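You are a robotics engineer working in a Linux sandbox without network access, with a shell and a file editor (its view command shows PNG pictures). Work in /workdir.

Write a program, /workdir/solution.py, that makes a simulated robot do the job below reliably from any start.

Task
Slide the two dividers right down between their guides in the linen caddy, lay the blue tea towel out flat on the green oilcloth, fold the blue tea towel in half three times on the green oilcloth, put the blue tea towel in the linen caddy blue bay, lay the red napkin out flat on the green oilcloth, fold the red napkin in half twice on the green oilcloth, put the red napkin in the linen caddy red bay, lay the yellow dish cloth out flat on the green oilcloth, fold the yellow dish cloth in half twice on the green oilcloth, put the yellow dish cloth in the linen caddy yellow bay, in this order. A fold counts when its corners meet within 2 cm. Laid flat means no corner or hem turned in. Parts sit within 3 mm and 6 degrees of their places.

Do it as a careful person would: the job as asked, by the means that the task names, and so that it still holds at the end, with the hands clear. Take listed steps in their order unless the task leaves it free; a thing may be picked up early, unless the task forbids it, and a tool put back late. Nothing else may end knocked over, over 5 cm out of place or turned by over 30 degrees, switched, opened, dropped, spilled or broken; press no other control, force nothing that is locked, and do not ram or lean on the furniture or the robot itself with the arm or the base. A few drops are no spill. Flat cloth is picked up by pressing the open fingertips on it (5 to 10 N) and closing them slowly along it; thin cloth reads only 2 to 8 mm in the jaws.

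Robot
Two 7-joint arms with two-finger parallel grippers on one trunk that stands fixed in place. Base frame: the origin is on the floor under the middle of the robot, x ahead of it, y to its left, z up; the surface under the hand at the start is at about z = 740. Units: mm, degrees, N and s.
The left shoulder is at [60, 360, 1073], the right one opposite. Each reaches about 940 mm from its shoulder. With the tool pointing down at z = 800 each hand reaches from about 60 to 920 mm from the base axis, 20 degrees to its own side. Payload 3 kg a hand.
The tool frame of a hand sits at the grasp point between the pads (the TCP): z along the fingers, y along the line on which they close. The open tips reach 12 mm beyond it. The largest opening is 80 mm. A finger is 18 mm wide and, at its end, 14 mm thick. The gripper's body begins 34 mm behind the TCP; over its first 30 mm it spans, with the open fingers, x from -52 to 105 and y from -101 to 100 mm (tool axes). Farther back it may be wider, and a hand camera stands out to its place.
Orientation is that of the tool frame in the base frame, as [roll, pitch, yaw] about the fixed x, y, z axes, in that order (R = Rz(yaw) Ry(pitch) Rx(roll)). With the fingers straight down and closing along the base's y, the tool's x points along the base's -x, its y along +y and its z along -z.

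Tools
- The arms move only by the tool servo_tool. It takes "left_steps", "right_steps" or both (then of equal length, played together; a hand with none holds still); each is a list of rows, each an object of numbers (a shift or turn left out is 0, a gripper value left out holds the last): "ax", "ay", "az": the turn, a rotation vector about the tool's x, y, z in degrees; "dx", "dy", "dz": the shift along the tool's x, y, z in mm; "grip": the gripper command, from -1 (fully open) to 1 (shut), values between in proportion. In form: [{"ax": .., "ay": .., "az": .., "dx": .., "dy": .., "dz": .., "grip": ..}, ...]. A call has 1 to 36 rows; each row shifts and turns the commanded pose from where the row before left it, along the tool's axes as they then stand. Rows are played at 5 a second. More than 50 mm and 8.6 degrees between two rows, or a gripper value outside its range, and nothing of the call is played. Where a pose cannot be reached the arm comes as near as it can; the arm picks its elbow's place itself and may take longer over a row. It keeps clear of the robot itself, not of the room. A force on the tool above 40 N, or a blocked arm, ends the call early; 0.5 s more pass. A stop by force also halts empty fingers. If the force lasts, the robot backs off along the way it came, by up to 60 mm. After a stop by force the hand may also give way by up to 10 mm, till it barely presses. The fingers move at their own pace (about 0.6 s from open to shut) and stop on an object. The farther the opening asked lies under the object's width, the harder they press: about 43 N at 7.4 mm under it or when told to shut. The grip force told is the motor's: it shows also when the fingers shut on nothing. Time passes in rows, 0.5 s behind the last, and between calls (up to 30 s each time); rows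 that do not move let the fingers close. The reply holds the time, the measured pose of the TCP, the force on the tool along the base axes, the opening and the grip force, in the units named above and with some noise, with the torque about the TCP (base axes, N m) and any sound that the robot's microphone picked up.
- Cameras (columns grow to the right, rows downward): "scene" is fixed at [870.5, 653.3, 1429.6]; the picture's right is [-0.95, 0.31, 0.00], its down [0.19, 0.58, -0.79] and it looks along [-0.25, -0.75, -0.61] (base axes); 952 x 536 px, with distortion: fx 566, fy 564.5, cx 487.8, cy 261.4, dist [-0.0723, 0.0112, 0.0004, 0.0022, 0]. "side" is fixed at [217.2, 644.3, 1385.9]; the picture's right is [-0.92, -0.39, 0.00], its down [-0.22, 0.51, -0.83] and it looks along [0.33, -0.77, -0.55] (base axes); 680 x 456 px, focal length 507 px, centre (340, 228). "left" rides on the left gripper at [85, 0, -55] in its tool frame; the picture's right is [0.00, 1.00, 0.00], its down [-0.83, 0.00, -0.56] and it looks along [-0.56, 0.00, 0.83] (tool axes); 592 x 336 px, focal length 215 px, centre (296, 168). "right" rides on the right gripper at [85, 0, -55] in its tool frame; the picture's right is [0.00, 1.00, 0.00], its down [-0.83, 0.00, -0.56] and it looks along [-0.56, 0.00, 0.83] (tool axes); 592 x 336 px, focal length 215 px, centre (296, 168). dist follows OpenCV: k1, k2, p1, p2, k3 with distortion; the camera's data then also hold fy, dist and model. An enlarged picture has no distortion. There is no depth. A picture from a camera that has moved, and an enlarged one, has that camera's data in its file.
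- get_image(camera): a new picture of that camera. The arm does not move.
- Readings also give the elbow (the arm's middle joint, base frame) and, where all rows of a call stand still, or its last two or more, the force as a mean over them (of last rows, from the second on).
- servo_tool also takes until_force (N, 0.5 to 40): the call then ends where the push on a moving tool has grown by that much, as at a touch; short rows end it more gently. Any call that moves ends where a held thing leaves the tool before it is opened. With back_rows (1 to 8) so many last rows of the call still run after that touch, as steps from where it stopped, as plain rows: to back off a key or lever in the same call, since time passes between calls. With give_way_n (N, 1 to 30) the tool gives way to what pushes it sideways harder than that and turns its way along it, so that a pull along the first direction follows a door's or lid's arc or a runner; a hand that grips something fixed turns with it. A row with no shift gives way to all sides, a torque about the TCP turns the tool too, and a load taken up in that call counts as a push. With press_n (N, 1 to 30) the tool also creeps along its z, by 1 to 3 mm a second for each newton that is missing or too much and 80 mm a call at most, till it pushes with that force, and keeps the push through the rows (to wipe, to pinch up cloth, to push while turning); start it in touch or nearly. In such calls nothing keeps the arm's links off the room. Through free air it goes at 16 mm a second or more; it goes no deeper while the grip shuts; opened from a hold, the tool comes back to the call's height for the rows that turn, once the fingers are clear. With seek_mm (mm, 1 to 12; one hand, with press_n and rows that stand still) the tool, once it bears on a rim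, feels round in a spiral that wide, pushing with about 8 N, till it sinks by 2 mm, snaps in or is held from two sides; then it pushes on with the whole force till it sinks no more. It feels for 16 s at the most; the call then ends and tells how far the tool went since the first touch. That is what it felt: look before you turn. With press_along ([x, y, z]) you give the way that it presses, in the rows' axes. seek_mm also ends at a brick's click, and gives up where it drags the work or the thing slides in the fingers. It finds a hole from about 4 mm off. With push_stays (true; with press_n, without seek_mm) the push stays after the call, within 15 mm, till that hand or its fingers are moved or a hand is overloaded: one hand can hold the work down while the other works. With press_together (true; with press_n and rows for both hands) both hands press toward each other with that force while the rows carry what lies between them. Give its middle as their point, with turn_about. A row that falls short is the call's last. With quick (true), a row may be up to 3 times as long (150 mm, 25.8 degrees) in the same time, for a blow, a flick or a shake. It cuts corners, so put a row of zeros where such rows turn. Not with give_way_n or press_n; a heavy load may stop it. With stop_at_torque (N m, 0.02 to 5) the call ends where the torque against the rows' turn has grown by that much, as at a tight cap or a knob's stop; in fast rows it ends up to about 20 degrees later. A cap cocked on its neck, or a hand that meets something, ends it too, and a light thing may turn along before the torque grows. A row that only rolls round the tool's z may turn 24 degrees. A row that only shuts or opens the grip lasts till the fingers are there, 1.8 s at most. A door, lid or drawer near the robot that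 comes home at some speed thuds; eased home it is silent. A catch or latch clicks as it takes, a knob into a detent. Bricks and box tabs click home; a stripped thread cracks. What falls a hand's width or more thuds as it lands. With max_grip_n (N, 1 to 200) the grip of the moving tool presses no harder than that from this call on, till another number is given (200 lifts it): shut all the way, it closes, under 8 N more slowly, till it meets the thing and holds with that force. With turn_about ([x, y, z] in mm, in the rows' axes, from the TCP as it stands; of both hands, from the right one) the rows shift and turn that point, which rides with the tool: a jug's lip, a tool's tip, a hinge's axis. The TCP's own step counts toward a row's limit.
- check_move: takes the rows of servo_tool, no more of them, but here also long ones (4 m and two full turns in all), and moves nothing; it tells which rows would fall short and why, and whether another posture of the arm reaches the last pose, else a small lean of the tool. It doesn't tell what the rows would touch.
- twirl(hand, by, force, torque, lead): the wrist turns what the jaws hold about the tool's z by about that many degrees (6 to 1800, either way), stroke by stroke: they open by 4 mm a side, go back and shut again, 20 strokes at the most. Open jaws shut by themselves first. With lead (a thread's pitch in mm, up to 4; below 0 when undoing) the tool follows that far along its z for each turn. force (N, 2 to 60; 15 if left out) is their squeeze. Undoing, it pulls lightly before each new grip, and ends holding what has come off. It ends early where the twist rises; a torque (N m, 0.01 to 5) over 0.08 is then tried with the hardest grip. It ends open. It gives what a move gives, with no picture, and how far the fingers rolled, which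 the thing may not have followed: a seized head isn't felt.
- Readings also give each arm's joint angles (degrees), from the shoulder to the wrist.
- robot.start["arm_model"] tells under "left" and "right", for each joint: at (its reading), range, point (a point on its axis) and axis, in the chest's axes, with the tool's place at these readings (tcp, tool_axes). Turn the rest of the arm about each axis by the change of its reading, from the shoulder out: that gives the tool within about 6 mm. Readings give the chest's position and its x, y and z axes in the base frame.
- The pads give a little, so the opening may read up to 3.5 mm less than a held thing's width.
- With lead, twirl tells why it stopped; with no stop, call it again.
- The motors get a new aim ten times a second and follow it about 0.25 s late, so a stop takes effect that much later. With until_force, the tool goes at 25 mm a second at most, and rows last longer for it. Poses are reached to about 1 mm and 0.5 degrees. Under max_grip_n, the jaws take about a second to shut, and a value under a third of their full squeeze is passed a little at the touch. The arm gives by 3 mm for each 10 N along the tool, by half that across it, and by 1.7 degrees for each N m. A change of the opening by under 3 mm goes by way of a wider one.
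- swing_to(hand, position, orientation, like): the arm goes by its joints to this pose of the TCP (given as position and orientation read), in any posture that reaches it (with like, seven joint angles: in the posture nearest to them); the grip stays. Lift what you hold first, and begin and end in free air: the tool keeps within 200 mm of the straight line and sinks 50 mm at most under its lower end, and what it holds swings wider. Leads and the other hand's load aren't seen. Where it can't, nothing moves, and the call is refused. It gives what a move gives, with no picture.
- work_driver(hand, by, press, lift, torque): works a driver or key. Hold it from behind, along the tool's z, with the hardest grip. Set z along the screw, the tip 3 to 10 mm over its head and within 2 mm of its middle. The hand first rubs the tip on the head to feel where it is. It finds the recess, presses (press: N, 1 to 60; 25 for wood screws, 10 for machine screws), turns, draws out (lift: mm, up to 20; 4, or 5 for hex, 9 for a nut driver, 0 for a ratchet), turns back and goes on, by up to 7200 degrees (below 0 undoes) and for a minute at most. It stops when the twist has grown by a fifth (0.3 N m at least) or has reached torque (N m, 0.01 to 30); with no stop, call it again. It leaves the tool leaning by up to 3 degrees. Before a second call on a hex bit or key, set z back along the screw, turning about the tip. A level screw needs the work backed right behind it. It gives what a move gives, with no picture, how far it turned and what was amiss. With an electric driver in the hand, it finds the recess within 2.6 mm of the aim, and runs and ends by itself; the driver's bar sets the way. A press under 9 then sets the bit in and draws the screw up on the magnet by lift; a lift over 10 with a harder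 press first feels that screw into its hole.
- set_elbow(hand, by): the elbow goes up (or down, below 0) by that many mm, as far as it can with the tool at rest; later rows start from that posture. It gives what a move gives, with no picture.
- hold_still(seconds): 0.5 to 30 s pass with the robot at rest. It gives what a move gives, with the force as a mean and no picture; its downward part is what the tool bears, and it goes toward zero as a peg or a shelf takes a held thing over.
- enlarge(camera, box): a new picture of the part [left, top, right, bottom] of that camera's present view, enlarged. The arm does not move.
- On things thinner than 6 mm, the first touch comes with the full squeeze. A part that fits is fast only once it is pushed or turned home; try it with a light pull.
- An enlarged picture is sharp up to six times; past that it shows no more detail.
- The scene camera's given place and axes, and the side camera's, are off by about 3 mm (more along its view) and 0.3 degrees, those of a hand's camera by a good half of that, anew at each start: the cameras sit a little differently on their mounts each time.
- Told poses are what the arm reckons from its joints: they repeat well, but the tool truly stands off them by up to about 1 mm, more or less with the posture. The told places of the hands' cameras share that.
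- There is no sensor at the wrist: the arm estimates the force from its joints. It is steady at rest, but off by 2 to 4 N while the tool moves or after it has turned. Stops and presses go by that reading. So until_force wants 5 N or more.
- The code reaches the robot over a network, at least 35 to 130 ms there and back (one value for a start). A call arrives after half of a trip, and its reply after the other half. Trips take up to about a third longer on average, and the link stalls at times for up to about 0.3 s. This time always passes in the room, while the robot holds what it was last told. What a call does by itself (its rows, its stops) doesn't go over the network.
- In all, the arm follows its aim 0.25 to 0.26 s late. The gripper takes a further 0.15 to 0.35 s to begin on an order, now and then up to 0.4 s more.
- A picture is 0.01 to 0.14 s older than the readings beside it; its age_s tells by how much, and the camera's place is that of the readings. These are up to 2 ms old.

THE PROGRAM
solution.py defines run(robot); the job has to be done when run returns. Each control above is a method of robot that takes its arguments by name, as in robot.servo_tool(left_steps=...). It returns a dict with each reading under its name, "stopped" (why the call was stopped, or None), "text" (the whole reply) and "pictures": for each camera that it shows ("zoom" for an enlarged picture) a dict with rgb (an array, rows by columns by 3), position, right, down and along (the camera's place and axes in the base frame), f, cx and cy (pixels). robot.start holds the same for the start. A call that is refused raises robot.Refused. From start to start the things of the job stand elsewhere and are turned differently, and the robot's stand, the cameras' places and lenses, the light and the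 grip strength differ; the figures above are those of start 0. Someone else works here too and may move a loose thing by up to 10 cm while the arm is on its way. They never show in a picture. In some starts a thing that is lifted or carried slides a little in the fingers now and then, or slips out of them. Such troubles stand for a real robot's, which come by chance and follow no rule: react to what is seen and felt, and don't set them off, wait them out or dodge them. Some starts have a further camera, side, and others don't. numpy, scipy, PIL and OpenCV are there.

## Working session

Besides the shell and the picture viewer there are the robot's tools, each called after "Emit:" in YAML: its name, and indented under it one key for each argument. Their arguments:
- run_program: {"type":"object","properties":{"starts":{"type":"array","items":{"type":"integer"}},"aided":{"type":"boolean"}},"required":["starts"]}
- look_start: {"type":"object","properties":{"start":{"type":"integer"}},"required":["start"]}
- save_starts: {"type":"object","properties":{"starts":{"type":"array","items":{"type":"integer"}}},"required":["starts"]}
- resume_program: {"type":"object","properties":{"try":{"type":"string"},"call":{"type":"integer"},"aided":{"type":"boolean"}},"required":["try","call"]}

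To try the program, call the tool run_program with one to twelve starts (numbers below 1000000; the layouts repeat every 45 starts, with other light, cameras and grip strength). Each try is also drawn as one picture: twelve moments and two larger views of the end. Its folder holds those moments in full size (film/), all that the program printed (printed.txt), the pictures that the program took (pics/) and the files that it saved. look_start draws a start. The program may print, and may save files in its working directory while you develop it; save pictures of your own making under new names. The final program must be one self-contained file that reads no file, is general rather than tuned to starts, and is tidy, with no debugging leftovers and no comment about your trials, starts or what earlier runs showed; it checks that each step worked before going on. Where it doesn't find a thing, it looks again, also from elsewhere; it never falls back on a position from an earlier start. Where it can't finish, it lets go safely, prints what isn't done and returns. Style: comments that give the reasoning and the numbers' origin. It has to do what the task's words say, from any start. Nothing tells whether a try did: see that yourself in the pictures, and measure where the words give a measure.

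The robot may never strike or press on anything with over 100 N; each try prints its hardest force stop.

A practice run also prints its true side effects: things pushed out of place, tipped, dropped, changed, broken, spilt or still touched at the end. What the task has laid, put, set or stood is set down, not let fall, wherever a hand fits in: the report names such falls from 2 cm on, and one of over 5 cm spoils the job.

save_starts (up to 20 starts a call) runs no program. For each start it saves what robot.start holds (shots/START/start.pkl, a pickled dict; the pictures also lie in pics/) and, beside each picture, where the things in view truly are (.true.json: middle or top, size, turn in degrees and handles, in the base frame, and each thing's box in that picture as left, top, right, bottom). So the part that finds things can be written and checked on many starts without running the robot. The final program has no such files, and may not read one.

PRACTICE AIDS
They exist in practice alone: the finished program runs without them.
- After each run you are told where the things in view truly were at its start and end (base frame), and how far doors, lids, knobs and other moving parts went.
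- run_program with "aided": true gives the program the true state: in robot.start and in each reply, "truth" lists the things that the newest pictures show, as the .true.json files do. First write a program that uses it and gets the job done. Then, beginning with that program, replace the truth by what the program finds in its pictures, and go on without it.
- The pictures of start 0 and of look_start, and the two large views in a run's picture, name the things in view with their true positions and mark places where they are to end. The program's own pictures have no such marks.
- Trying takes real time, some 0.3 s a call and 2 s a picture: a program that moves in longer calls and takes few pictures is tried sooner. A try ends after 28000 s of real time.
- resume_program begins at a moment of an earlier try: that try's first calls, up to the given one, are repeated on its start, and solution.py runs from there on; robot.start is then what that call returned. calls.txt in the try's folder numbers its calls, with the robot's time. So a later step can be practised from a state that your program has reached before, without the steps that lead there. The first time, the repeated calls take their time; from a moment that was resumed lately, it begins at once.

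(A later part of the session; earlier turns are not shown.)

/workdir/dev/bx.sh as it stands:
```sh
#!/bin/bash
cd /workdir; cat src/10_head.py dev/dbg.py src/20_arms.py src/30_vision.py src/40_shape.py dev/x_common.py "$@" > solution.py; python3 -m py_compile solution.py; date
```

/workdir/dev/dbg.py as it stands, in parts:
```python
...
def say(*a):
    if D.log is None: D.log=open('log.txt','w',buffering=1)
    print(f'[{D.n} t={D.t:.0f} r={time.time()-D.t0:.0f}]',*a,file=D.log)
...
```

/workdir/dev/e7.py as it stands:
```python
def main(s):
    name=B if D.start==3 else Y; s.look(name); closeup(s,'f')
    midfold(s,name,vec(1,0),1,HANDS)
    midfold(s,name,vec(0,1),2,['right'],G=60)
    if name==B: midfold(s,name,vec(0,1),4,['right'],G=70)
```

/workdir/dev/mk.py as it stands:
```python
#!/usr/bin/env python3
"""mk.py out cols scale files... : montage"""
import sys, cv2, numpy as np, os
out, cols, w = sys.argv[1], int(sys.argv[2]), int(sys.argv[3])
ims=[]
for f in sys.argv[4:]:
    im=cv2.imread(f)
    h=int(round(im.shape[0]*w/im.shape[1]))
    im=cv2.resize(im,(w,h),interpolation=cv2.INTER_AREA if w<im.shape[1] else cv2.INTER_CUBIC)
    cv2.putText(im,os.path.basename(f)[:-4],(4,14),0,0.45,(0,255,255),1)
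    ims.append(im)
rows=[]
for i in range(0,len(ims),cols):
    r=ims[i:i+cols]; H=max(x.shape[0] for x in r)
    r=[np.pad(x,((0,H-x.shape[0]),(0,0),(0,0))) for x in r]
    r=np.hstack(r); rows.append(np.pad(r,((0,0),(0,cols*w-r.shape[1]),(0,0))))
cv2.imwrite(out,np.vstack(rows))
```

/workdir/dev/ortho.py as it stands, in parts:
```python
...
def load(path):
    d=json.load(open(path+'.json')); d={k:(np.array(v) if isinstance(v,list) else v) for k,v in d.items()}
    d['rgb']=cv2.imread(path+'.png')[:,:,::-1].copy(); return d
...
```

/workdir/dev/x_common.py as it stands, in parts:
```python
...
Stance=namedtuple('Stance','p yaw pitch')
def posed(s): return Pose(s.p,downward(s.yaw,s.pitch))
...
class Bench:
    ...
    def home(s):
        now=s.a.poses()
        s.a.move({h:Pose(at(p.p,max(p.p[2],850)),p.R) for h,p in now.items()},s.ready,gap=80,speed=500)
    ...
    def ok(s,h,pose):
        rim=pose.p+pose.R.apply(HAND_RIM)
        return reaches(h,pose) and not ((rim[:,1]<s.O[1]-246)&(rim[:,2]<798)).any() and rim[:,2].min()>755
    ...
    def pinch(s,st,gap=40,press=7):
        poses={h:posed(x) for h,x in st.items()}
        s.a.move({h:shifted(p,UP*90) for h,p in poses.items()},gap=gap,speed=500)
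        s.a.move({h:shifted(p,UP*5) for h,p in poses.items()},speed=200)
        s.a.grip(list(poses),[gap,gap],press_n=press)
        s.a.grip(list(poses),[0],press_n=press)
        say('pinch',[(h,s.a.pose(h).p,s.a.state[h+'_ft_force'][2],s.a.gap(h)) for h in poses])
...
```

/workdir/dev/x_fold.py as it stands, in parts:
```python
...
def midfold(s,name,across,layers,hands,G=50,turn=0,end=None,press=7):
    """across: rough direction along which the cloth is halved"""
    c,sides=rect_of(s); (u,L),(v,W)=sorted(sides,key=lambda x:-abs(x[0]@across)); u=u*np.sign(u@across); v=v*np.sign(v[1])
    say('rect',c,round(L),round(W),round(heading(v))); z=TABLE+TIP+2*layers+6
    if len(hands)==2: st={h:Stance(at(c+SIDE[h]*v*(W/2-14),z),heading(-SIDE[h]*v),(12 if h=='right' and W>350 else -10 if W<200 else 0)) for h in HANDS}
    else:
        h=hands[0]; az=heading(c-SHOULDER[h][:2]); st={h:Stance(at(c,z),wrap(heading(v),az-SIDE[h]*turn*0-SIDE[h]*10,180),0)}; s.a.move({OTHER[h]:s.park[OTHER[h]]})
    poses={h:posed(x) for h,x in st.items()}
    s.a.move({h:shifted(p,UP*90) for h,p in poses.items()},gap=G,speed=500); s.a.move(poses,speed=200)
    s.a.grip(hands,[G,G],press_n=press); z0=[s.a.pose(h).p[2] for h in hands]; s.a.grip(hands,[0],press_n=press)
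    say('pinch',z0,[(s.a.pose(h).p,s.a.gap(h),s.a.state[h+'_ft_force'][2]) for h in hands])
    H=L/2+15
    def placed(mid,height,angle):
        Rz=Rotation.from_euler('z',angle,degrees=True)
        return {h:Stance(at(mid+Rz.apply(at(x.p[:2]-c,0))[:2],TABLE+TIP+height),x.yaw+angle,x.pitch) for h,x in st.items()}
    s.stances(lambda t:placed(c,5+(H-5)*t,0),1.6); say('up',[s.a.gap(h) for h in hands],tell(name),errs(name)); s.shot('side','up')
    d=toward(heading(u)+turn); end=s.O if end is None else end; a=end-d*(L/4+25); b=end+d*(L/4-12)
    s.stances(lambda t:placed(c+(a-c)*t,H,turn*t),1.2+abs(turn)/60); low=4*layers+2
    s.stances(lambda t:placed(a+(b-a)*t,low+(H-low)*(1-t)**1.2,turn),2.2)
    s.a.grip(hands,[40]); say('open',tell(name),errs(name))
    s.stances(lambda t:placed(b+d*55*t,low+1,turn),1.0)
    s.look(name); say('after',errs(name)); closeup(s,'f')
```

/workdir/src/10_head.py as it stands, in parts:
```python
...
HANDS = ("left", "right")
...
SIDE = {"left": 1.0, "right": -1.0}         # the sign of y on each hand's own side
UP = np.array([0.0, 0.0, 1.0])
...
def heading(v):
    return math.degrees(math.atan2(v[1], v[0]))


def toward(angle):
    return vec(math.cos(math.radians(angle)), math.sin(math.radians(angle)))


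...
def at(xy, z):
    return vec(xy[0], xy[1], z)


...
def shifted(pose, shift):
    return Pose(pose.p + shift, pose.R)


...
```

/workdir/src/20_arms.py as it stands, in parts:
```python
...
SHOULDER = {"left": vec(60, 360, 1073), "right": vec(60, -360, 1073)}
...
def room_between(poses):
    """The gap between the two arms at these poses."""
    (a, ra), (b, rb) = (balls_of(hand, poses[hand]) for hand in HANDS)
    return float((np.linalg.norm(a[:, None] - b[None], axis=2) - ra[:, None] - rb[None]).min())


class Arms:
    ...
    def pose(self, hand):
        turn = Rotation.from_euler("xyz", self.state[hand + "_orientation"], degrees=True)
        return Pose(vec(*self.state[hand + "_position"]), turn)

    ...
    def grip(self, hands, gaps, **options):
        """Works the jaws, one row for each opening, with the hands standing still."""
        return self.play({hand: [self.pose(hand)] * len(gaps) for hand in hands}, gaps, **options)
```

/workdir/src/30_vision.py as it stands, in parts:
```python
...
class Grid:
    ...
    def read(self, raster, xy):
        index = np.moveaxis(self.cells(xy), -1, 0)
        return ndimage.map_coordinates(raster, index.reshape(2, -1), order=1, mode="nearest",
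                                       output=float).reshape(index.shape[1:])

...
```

Emit:
resume_program:
  try: "009_start3"
  call: 32
  aided: true

```text
start 3: the program ran to its end; ended at 224 s after 88 calls; force stops 1, the hardest at 40 N; side effects: blue towel is still touched; picture: runs/012_start3/film.png
truly, at the start (base frame, mm): divider middle [853.0, -146.0, 769.0], turned 83.0 degrees; divider middle [902.0, -152.0, 769.0], turned 83.0 degrees; blue tea towel middle [644.0, -101.0, 758.0], its own corners [[604.0, -214.0, 742.0], [602.0, -99.0, 741.0], [692.0, -20.0, 741.0], [787.0, -167.0, 742.0]], 27% lying open; green oilcloth top [571.0, -90.0, 740.0], turned 90.0 degrees; linen caddy blue bay top [476.0, -445.0, 746.0], turned 90.0 degrees; red napkin middle [509.0, 199.0, 759.0], its own corners [[517.0, 115.0, 741.0], [598.0, 196.0, 768.0], [541.0, 328.0, 752.0], [432.0, 155.0, 741.0]], 28% lying open; linen caddy red bay top [814.0, -445.0, 746.0], turned 90.0 degrees; yellow dish cloth middle [739.0, 265.0, 754.0], its own corners [[854.0, 272.0, 753.0], [804.0, 287.0, 741.0], [624.0, 312.0, 741.0], [703.0, 159.0, 742.0]], 37% lying open; linen caddy yellow bay top [636.0, -445.0, 746.0], turned 90.0 degrees; linen caddy middle [654.0, -445.0, 762.0], turned -90.0 degrees; green baguette pizza middle [566.0, 461.0, 761.0], turned 88.0 degrees; serving board middle [566.0, 495.0, 746.0], turned 90.0 degrees; red baguette pizza middle [566.0, 529.0, 761.0], turned 93.0 degrees; divider stand middle [877.0, -149.0, 750.0], turned 83.0 degrees
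truly, at the end (base frame, mm): divider middle [852.0, -146.0, 769.0], turned 83.0 degrees; divider middle [902.0, -152.0, 769.0], turned 83.0 degrees; blue tea towel middle [586.0, -89.0, 744.0], its own corners [[697.0, -302.0, 753.0], [708.0, 101.0, 741.0], [475.0, 122.0, 741.0], [456.0, -284.0, 743.0]], 80% lying open; green oilcloth top [571.0, -90.0, 740.0], turned 90.0 degrees; linen caddy blue bay top [476.0, -445.0, 746.0], turned 90.0 degrees; red napkin middle [509.0, 198.0, 757.0], its own corners [[527.0, 108.0, 741.0], [598.0, 196.0, 768.0], [541.0, 328.0, 752.0], [432.0, 155.0, 741.0]], 28% lying open; linen caddy red bay top [814.0, -445.0, 746.0], turned 90.0 degrees; yellow dish cloth middle [739.0, 265.0, 754.0], its own corners [[854.0, 272.0, 753.0], [804.0, 287.0, 741.0], [624.0, 312.0, 741.0], [703.0, 159.0, 742.0]], 37% lying open; linen caddy yellow bay top [636.0, -445.0, 746.0], turned 90.0 degrees; linen caddy middle [654.0, -445.0, 762.0], turned -90.0 degrees; divider stand middle [877.0, -149.0, 750.0], turned 83.0 degrees; green baguette pizza middle [566.0, 461.0, 761.0], turned 88.0 degrees
```

```bash
cd /workdir; cut -c1-190 runs/012_start3/log.txt | sed 's/np.float64//g;s/array//g;s/^\[[^]]*\]//;s/[()]//g' | sort -s -k1,4; tail -1 runs/012_start3/log.txt; python3 dev/mk.py view/a.png 2 592 runs/012_start3/v*.jpg
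```

```text
         ~~~~^^^^^^^^^^^^^^
    raise Troublestopped
    s.a.move{h:shifteds.a.poseh,UP*40 for h in HANDS},{h:shiftedp,UP*40 for h,p in poses.items},poses,gap=G
    self.followtracks, gap
    try: mainBenchrobot
    ~~~~~~~~^^^^^^^^^^^^^^^^^^^^^^^^^^^^^^^^^^^^^^^^^^^^^^^^^^^^^^^^^^^^^^^^^^^^^^^^^^^^^^^^^^^^^^^^^^^^^^^^^^^^^^^^^
    ~~~~~~~~~~~^^^^^^^^^^^^^
  File "solution.py", line 224, in follow
  File "solution.py", line 239, in move
  File "solution.py", line 633, in run
  File "solution.py", line 670, in main
 36, 8, 7, 0 4.2s [1.9, 1.9, 6.3, 2.0, 1.4, 1.2, 8.0, 2.0] 0.87 758.0
 36, 8, 7, 0 4.1s [2.1, 2.0, 8.3, 2.0, 1.7, 1.2, 6.6, 2.0] 0.82 766.0
 50, 1, 7, 0 5.6s [2.0, 1.9, 8.5, 2.3, 2.1, 1.2, 6.0, 0.0] 0.9 756.0
 50, 1, 7, 0 2.8s [1.8, 1.8, 7.9, 7.8, 1.3, 1.3, 6.9, 2.3] 0.82 764.0
 50, 10, 11, 0 10.4s [2.2, 2.0, 9.7, 5.1, 1.3, 1.3, 12.4, 2.3] 0.85 759.0
 50, 10, 11, 0 10.8s [1.9, 2.0, 10.4, 3.1, 1.3, 1.3, 11.7, 5.9] 0.79 765.0
 50, 10, 4, 0 5.6s [2.1, 2.0, 4.1, 2.0, 1.3, 1.3, 5.8, 2.3] 0.84 760.0
 50, 10, 4, 0 9.3s [2.6, 6.5, 4.0, 2.0, 1.4, 1.5, 2.7, 3.1] 0.79 758.0
 50, 10, 7, 0 3.8s [2.0, 1.9, 7.6, 2.0, 1.3, 1.4, 6.7, 2.0] 0.88 755.0
 50, 10, 7, 0 5.2s [1.8, 1.8, 7.2, 2.0, 1.7, 1.7, 7.7, 2.3] 0.83 762.0
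 50, 10, 7, 12 7.6s [3.4, 3.4, 7.0, 4.7, 2.7, 2.9, 7.0, 2.3] 0.88 759.0
 50, 10, 7, 12 5.5s [3.3, 3.4, 7.4, 2.3, 3.0, 2.7, 9.5, 2.3] 0.83 760.0
 70, 14, 7, 0 11.2s [2.1, 1.9, 9.0, 5.5, 1.4, 1.3, 7.0, 2.7] 0.85 761.0
 70, 14, 7, 0 5.9s [2.5, 3.1, 2.1, 4.7, 1.5, 1.6, 2.0, 4.3] 0.84 758.0
 STOP servo_tool stopped in row 13 left hand: the held thing left the tool; the commanded pose is now the measured one
 STOP servo_tool stopped in row 3 left hand: the force on the tool passed its limit at 40 N the readings are from after the stop; the commanded
 Traceback most recent call last:
 look 1 share 1.05 own [[718,-295,756],[727,113,743],[436,101,741],[441,-302,744]] open 0.96 top 756.0
<run_path>.Trouble: stopped in row 3 left hand: the force on the tool passed its limit at 40 N the readings are from after the stop; the commanded pose is now the measured one
[ WARN:0@0.022] global loadsave.cpp:275 findDecoder imread_('runs/012_start3/v*.jpg'): can't open/read file: check file path/integrity
Traceback (most recent call last):
  File "/workdir/dev/mk.py", line 8, in <module>
    h=int(round(im.shape[0]*w/im.shape[1]))
                ^^^^^^^^
AttributeError: 'NoneType' object has no attribute 'shape'
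```

```bash
cd /workdir; python3 - <<'EOF'
p='dev/x_fold.py'; s=open(p).read()
s=s.replace("s.a.grip(hands,[0],press_n=press)","s.a.grip(hands,[G-4,G-8,G-13,G-20,G-30,0],press_n=press)").replace("v*(W/2-14)","v*(W/2-(22 if W>350 else 14))")
open(p,'w').write(s)
p='dev/x_common.py'; s=open(p).read()
s=s.replace("s.a.grip(list(poses),[0],press_n=press)","s.a.grip(list(poses),[gap-4,gap-8,gap-13,gap-20,gap-30,0],press_n=press)")
open(p,'w').write(s)
EOF
cat > dev/show.sh <<'EOF'
#!/bin/bash
cut -c1-${2:-190} runs/$1/log.txt | sed 's/np.float64//g;s/array//g;s/[()]//g;s/ r=[0-9]*//'
EOF
chmod +x dev/show.sh; dev/bx.sh dev/x_fold.py dev/e7.py
```

```text
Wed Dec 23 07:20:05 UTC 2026
```

Emit:
resume_program:
  try: "009_start3"
  call: 32
  aided: true

```text
start 3: the program ran to its end; ended at 121 s after 52 calls; force stops 0; side effects: none; picture: runs/013_start3/film.png
truly, at the start (base frame, mm): divider middle [853.0, -146.0, 769.0], turned 83.0 degrees; divider middle [902.0, -152.0, 769.0], turned 83.0 degrees; blue tea towel middle [644.0, -101.0, 758.0], its own corners [[604.0, -214.0, 742.0], [602.0, -99.0, 741.0], [692.0, -20.0, 741.0], [787.0, -167.0, 742.0]], 27% lying open; green oilcloth top [571.0, -90.0, 740.0], turned 90.0 degrees; linen caddy blue bay top [476.0, -445.0, 746.0], turned 90.0 degrees; red napkin middle [509.0, 199.0, 759.0], its own corners [[517.0, 115.0, 741.0], [598.0, 196.0, 768.0], [541.0, 328.0, 752.0], [432.0, 155.0, 741.0]], 28% lying open; linen caddy red bay top [814.0, -445.0, 746.0], turned 90.0 degrees; yellow dish cloth middle [739.0, 265.0, 754.0], its own corners [[854.0, 272.0, 753.0], [804.0, 287.0, 741.0], [624.0, 312.0, 741.0], [703.0, 159.0, 742.0]], 37% lying open; linen caddy yellow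 bay top [636.0, -445.0, 746.0], turned 90.0 degrees; linen caddy middle [654.0, -445.0, 762.0], turned -90.0 degrees; green baguette pizza middle [566.0, 461.0, 761.0], turned 88.0 degrees; serving board middle [566.0, 495.0, 746.0], turned 90.0 degrees; red baguette pizza middle [566.0, 529.0, 761.0], turned 93.0 degrees; divider stand middle [877.0, -149.0, 750.0], turned 83.0 degrees
truly, at the end (base frame, mm): divider middle [852.0, -146.0, 769.0], turned 83.0 degrees; divider middle [902.0, -152.0, 769.0], turned 83.0 degrees; blue tea towel middle [579.0, -32.0, 756.0], its own corners [[619.0, -137.0, 741.0], [641.0, -76.0, 743.0], [530.0, -72.0, 741.0], [521.0, -97.0, 741.0]], 20% lying open; green oilcloth top [571.0, -90.0, 740.0], turned 90.0 degrees; linen caddy blue bay top [476.0, -445.0, 746.0], turned 90.0 degrees; red napkin middle [510.0, 197.0, 756.0], its own corners [[557.0, 94.0, 748.0], [599.0, 199.0, 769.0], [541.0, 328.0, 753.0], [432.0, 155.0, 741.0]], 29% lying open; linen caddy red bay top [814.0, -445.0, 746.0], turned 90.0 degrees; yellow dish cloth middle [739.0, 265.0, 754.0], its own corners [[854.0, 272.0, 753.0], [804.0, 287.0, 741.0], [624.0, 312.0, 741.0], [703.0, 159.0, 742.0]], 37% lying open; linen caddy yellow bay top [636.0, -445.0, 746.0], turned 90.0 degrees; linen caddy middle [654.0, -445.0, 762.0], turned -90.0 degrees
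```

Emit:
resume_program:
  try: "009_start2"
  call: 65
  aided: true

```text
start 2: the program ran to its end; ended at 170 s after 36 calls; force stops 0; side effects: none; picture: runs/014_start2/film.png
truly, at the start (base frame, mm): divider middle [811.0, -151.0, 769.0], turned 84.0 degrees; divider middle [861.0, -156.0, 769.0], turned 84.0 degrees; blue tea towel middle [615.0, -114.0, 760.0], its own corners [[560.0, -213.0, 744.0], [562.0, -102.0, 741.0], [629.0, -16.0, 744.0], [755.0, -165.0, 744.0]], 24% lying open; green oilcloth top [571.0, -90.0, 740.0], turned 90.0 degrees; linen caddy blue bay top [476.0, -445.0, 746.0], turned 90.0 degrees; red napkin middle [495.0, 218.0, 762.0], its own corners [[505.0, 165.0, 741.0], [589.0, 242.0, 764.0], [503.0, 341.0, 741.0], [396.0, 175.0, 741.0]], 30% lying open; linen caddy red bay top [814.0, -445.0, 746.0], turned 90.0 degrees; yellow dish cloth middle [748.0, 254.0, 756.0], its own corners [[835.0, 309.0, 748.0], [780.0, 308.0, 742.0], [731.0, 193.0, 744.0], [767.0, 137.0, 750.0]], 29% lying open; linen caddy yellow bay top [636.0, -445.0, 746.0], turned 90.0 degrees; linen caddy middle [654.0, -445.0, 762.0], turned -90.0 degrees; green baguette pizza middle [566.0, 461.0, 761.0], turned 88.0 degrees; serving board middle [566.0, 495.0, 746.0], turned 90.0 degrees; red baguette pizza middle [566.0, 529.0, 761.0], turned 93.0 degrees; divider stand middle [836.0, -154.0, 750.0], turned 84.0 degrees
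truly, at the end (base frame, mm): divider middle [811.0, -151.0, 769.0], turned 84.0 degrees; divider middle [861.0, -156.0, 769.0], turned 84.0 degrees; blue tea towel middle [693.0, -432.0, 773.0], its own corners [[665.0, -505.0, 747.0], [632.0, -417.0, 747.0], [706.0, -440.0, 747.0], [760.0, -506.0, 747.0]], 19% lying open; green oilcloth top [571.0, -90.0, 740.0], turned 90.0 degrees; linen caddy blue bay top [476.0, -445.0, 746.0], turned 90.0 degrees; red napkin middle [495.0, 218.0, 762.0], its own corners [[505.0, 165.0, 741.0], [589.0, 242.0, 764.0], [503.0, 341.0, 741.0], [396.0, 175.0, 741.0]], 30% lying open; linen caddy red bay top [814.0, -445.0, 746.0], turned 90.0 degrees; yellow dish cloth middle [566.0, -59.0, 746.0], its own corners [[507.0, -122.0, 756.0], [511.0, -122.0, 743.0], [504.0, -119.0, 743.0], [505.0, -110.0, 741.0]], 26% lying open; linen caddy yellow bay top [636.0, -445.0, 746.0], turned 90.0 degrees; linen caddy middle [654.0, -445.0, 762.0], turned -90.0 degrees; divider stand middle [836.0, -154.0, 750.0], turned 84.0 degrees
```

```bash
cd /workdir; dev/show.sh 013_start3 | grep -v look; dev/show.sh 014_start2 | grep -v look; python3 dev/mk.py view/a.png 4 480 runs/013_start3/v00[3-9]*.jpg runs/013_start3/v01*.jpg runs/014_start2/v00[2-9]*.jpg
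```

```text
[5 t=50] rect [581.6 -91. ] 290 417 90
[9 t=62] pinch [754.7, 755.0] [[580.6,  95.3, 754.1], 2.7, 8.1, [ 583.1, -278.9,  754.8], 2.7, 8.0]
[10 t=64] up [2.7, 2.7] own [[599,-298,768],[590,113,763],[570,109,766],[581,-299,767]] open 0.11 top 910.0 01:411 02:408 03:18 12:21 13:412 23:408
[14 t=70] open own [[530,-299,741],[506,108,741],[498,107,752],[502,-301,744]] open 0.5 top 753.0 01:408 02:407 03:28 12:14 13:409 23:408
[18 t=74] after 01:408 02:407 03:28 12:13 13:409 23:408
[20 t=74] rect [568.1 -90.3] 419 152 1
[25 t=87] pinch [756.5] [[568.7, -89.4, 753.9], 2.3, 7.2]
[26 t=89] up [2.3] own [[583,-155,741],[569,-27,741],[515,-74,768],[521,-113,764]] open 0.12 top 976.0 01:129 02:109 03:78 12:77 13:101 23:40
[30 t=95] open own [[584,-179,741],[607,-111,741],[516,-157,741],[512,-189,741]] open 0.24 top 781.0 01:72 02:71 03:73 12:102 13:123 23:32
[34 t=98] after 01:72 02:72 03:73 12:102 13:123 23:33
[36 t=98] rect [570.3 -90.3] 205 200 178
[41 t=108] pinch [764.3] [[570.6, -89.2, 758.4], 6.2, 6.6]
[42 t=111] up [5.1] own [[596,-142,741],[621,-77,741],[521,-83,787],[509,-108,780]] open 0.11 top 883.0 01:70 02:106 03:101 12:110 13:123 23:29
[46 t=116] open own [[608,-186,741],[636,-123,743],[525,-116,742],[514,-141,741]] open 0.2 top 787.0 01:69 02:109 03:104 12:111 13:123 23:27
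[50 t=120] after 01:65 02:110 03:106 12:111 13:122 23:27
[5 t=112] rect [583.  -89.5] 252 257 90
[9 t=132] pinch [756.9, 757.1] [[582.6,  24.6, 754.7], 2.6, 8.6, [ 583.8, -203.8,  753.9], 2.6, 7.3]
[10 t=134] up [2.6, 2.6] own [[561,-217,768],[594,-216,774],[588,37,771],[567,31,765]] open 0.11 top 894.0 01:34 02:255 03:248 12:253 13:249 23:23
[14 t=140] open own [[509,-216,743],[542,-217,741],[542,37,741],[509,33,743]] open 0.5 top 752.0 01:33 02:255 03:249 12:254 13:252 23:33
[18 t=144] after 01:33 02:255 03:249 12:254 13:252 23:32
[20 t=144] rect [573.2 -90.1] 258 129 0
[25 t=156] pinch [755.1] [[574.6, -88.7, 754.8], 3.8, 7.8]
[26 t=158] up [3.8] own [[499,-125,780],[517,-97,772],[523,-93,768],[506,-82,775]] open 0.09 top 897.0 01:34 02:42 03:44 12:8 13:19 23:21
[30 t=165] open own [[500,-146,745],[517,-129,741],[503,-124,742],[505,-116,741]] open 0.27 top 772.0 01:24 02:22 03:31 12:15 13:18 23:8
[34 t=169] after 01:14 02:14 03:19 12:8 13:14 23:9
```

View /workdir/view/a.png

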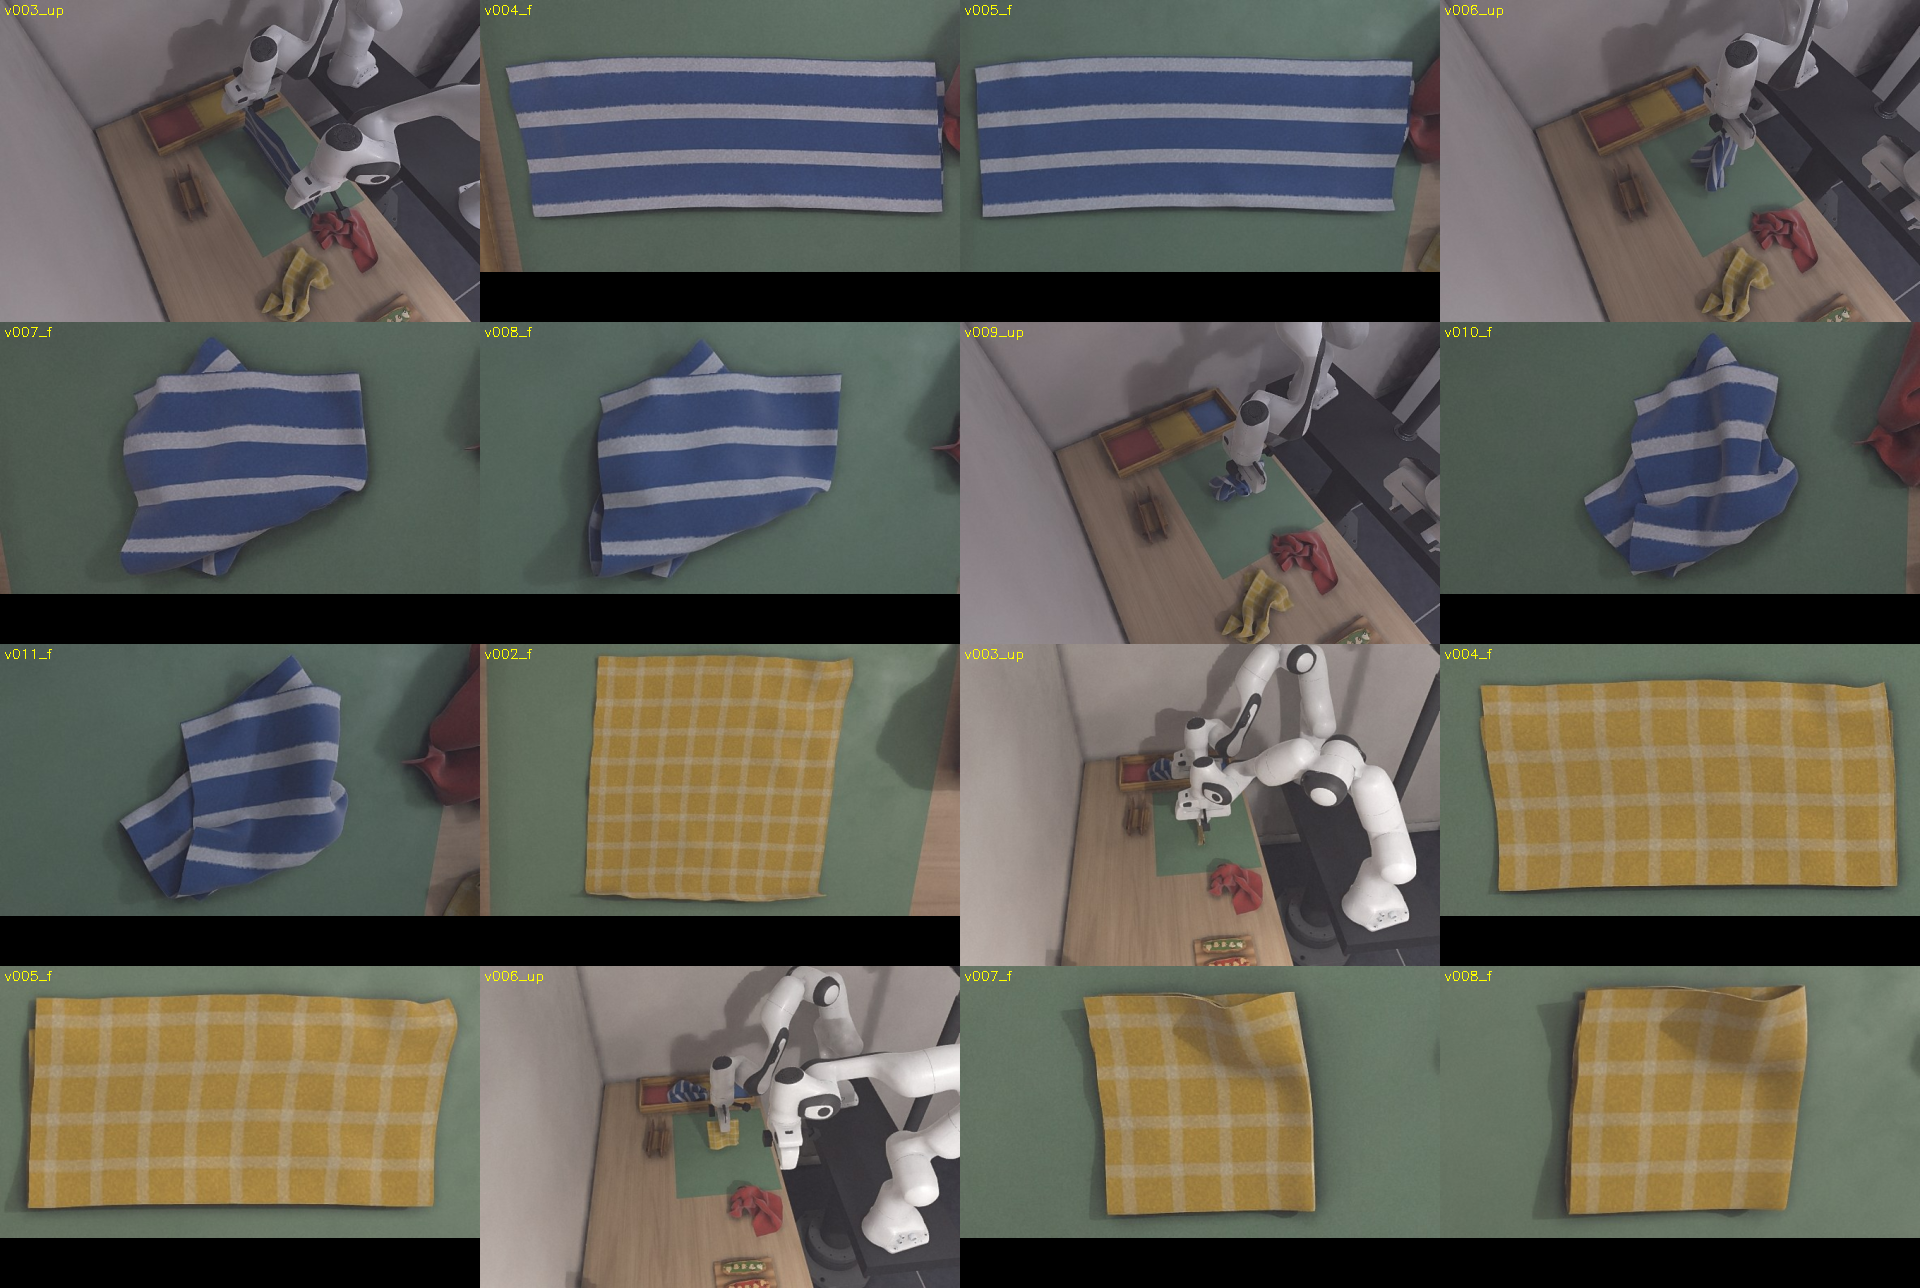

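```bash
cd /workdir
cat > dev/e9.py <<'EOF'
def main(s):
    s.home(); rng=s.rng; out=[]; shown=set()
    while len(out)<260:
        mid=s.O+rng.uniform(-110,110,2); ang=rng.uniform(0,180); w=rng.uniform(110,300)
        st={h:Stance(at(mid+SIDE[h]*w/2*toward(ang),756),0,0) for h in HANDS}
        st={h:x._replace(yaw=heading(x.p-SHOULDER[h])+SIDE[h]*rng.uniform(-130,100),pitch=rng.choice([0,0,10,-10])) for h,x in st.items()}
        p={h:posed(x) for h,x in st.items()}
        if not all(s.ok(h,p[h]) for h in HANDS) or not -5<room_between(p)<75: continue
        steps={}
        for h in HANDS:
            last=s.a.pose(h); rows=[]
            for q in (shifted(p[h],UP*90),p[h]):
                b=last.R.inv(); rows.append(dict(zip(("dx","dy","dz","ax","ay","az"),map(float,np.r_[b.apply(q.p-last.p),(b*q.R).as_rotvec(degrees=True)])))); last=q
            steps[h+'_steps']=rows
        r=s.a.robot.check_move(**steps); key=re.sub(r'[-\d.]+','#',r['text'])[:90]
        if key not in shown and len(shown)<7: shown.add(key); say(list(r),r['text'][:420])
        out.append((st,room_between(p),r['text']))
    pickle.dump([({h:tuple(x) for h,x in st.items()},a,b) for st,a,b in out],open('checks.pkl','wb'))
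EOF
dev/bx.sh dev/e9.py
```

```text
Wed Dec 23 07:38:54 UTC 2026
```

Emit:
run_program:
  starts: [0]
  aided: true

```text
start 0: the program ran to its end; ended at 32 s after 261 calls; force stops 0; side effects: none; picture: runs/015_start0/film.png
truly, at the start (base frame, mm): divider middle [848.0, -209.0, 769.0], turned 127.0 degrees; divider middle [888.0, -179.0, 769.0], turned 127.0 degrees; blue tea towel middle [556.0, -70.0, 759.0], its own corners [[541.0, -188.0, 742.0], [501.0, -84.0, 741.0], [529.0, 46.0, 741.0], [687.0, -107.0, 746.0]], 26% lying open; green oilcloth top [571.0, -90.0, 740.0], turned 90.0 degrees; linen caddy blue bay top [476.0, -445.0, 746.0], turned 90.0 degrees; red napkin middle [502.0, 259.0, 763.0], its own corners [[526.0, 204.0, 741.0], [572.0, 306.0, 763.0], [511.0, 393.0, 741.0], [426.0, 203.0, 741.0]], 31% lying open; linen caddy red bay top [814.0, -445.0, 746.0], turned 90.0 degrees; yellow dish cloth middle [747.0, 242.0, 756.0], its own corners [[845.0, 229.0, 749.0], [793.0, 272.0, 741.0], [667.0, 242.0, 741.0], [727.0, 134.0, 741.0]], 26% lying open; linen caddy yellow bay top [636.0, -445.0, 746.0], turned 90.0 degrees; linen caddy middle [654.0, -445.0, 762.0], turned -90.0 degrees
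truly, at the end (base frame, mm): divider middle [848.0, -209.0, 769.0], turned 127.0 degrees; divider middle [888.0, -179.0, 769.0], turned 127.0 degrees; blue tea towel middle [556.0, -70.0, 759.0], its own corners [[541.0, -188.0, 742.0], [501.0, -84.0, 741.0], [529.0, 46.0, 741.0], [687.0, -107.0, 746.0]], 26% lying open; green oilcloth top [571.0, -90.0, 740.0], turned 90.0 degrees; linen caddy blue bay top [476.0, -445.0, 746.0], turned 90.0 degrees; red napkin middle [502.0, 259.0, 763.0], its own corners [[526.0, 204.0, 741.0], [572.0, 306.0, 763.0], [511.0, 393.0, 741.0], [426.0, 203.0, 741.0]], 31% lying open; linen caddy red bay top [814.0, -445.0, 746.0], turned 90.0 degrees; yellow dish cloth middle [747.0, 242.0, 756.0], its own corners [[845.0, 229.0, 749.0], [793.0, 272.0, 741.0], [667.0, 242.0, 741.0], [727.0, 134.0, 741.0]], 26% lying open; linen caddy yellow bay top [636.0, -445.0, 746.0], turned 90.0 degrees; linen caddy middle [654.0, -445.0, 762.0], turned -90.0 degrees; divider stand middle [868.0, -194.0, 750.0], turned 127.0 degrees
```

```bash
cd /workdir; dev/show.sh $(ls runs | tail -1) 520; ls runs/009_start8/film | tail -4; python3 - <<'EOF'
import pickle
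d=pickle.load(open('shots/0/start.pkl','rb')); m=d['arm_model']['left']
print(m if not isinstance(m,dict) else {k:v for k,v in m.items()})
EOF
```

```text
[1 t=2] ['stopped', 'text', 'every row is in reach', 'truth', 'pictures'] every row is in reach
[1 t=2] ['stopped', 'text', 'right hand would fall short', 'truth', 'pictures'] right hand would fall short: row 1 row 1: the arm would meet the other arm; short by 22.0 mm and 2.0 degrees; another posture of the arm reaches the last pose
[1 t=2] ['stopped', 'text', 'left hand would fall short', 'truth', 'pictures'] left hand would fall short: row 1 row 1: the arm would meet the other arm; short by 165.0 mm and 49.0 degrees; another posture of the arm reaches the last pose
08_119s.png
09_144s.png
10_162s.png
11_180s.png
{'at': [15.99, 8.4, 4.07, 105.19, -0.6, 66.41, 20.27], 'range': [[-164.0, 164.0], [-99.0, 99.0], [-164.0, 164.0], [6.0, 174.0], [-164.0, 164.0], [-33.0, 179.0], [-209.0, 119.0]], 'point': [[60.0, 360.0, 0.0], [60.0, 360.0, 0.0], [104.4, 347.3, 312.6], [181.0, 319.2, 300.6], [542.5, 186.7, 222.7], [542.5, 186.7, 222.7], [625.0, 156.2, 115.7]], 'axis': [[0.0, 0.0, -1.0], [0.2754, 0.9613, 0.0], [-0.1405, 0.0402, -0.9893], [0.3422, 0.9396, -0.0104], [-0.8598, 0.3176, 0.3998], [0.3461, 0.9382, -0.0008], [-0.0001, 0.0009, 1.0]], 'slides': [False, False, False, False, False, False, False], 'tcp': [625.1, 156.1, 15.7], 'tool_axes': [[-1.0, -0.0004, -0.0001], [-0.0004, 1.0, -0.0009], [0.0001, -0.0009, -1.0]]}
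```

```bash
cd /workdir; python3 - <<'EOF'
import pickle,numpy as np,re,collections
d=pickle.load(open('runs/015_start0/checks.pkl','rb'))
print(collections.Counter(re.sub(r'[-\d.]+','#',t)[:75] for _,_,t in d).most_common(8))
for lo in range(-5,75,10):
    k=[t.startswith('every') for _,r,t in d if lo<=r<lo+10]; print(lo,len(k),sum(k))
for st,r,t in d:
    if not t.startswith('every') and r>18:
        l,rr=st['left'],st['right']; v=l[0]-rr[0]
        print(round(r),'ang',round(np.degrees(np.arctan2(v[1],v[0]))),'w',round(np.linalg.norm(v)),'yaw',round(l[1]),round(rr[1]),'p',l[2],rr[2],t[:5],re.findall(r'row \d: ([a-z ]+); short by ([\d.]+)',t)[:1])
EOF
python3 dev/mk.py view/a.png 2 700 runs/009_start8/film/11_180s.png runs/009_start4/film/06*.png
```

```text
[('every row is in reach', 257), ('right hand would fall short: row # (row #: the arm would meet the other arm', 2), ('left hand would fall short: row # (row #: the arm would meet the other arm;', 1)]
-5 37 34
5 42 42
15 30 30
25 41 41
35 26 26
45 27 27
55 27 27
65 30 30
```

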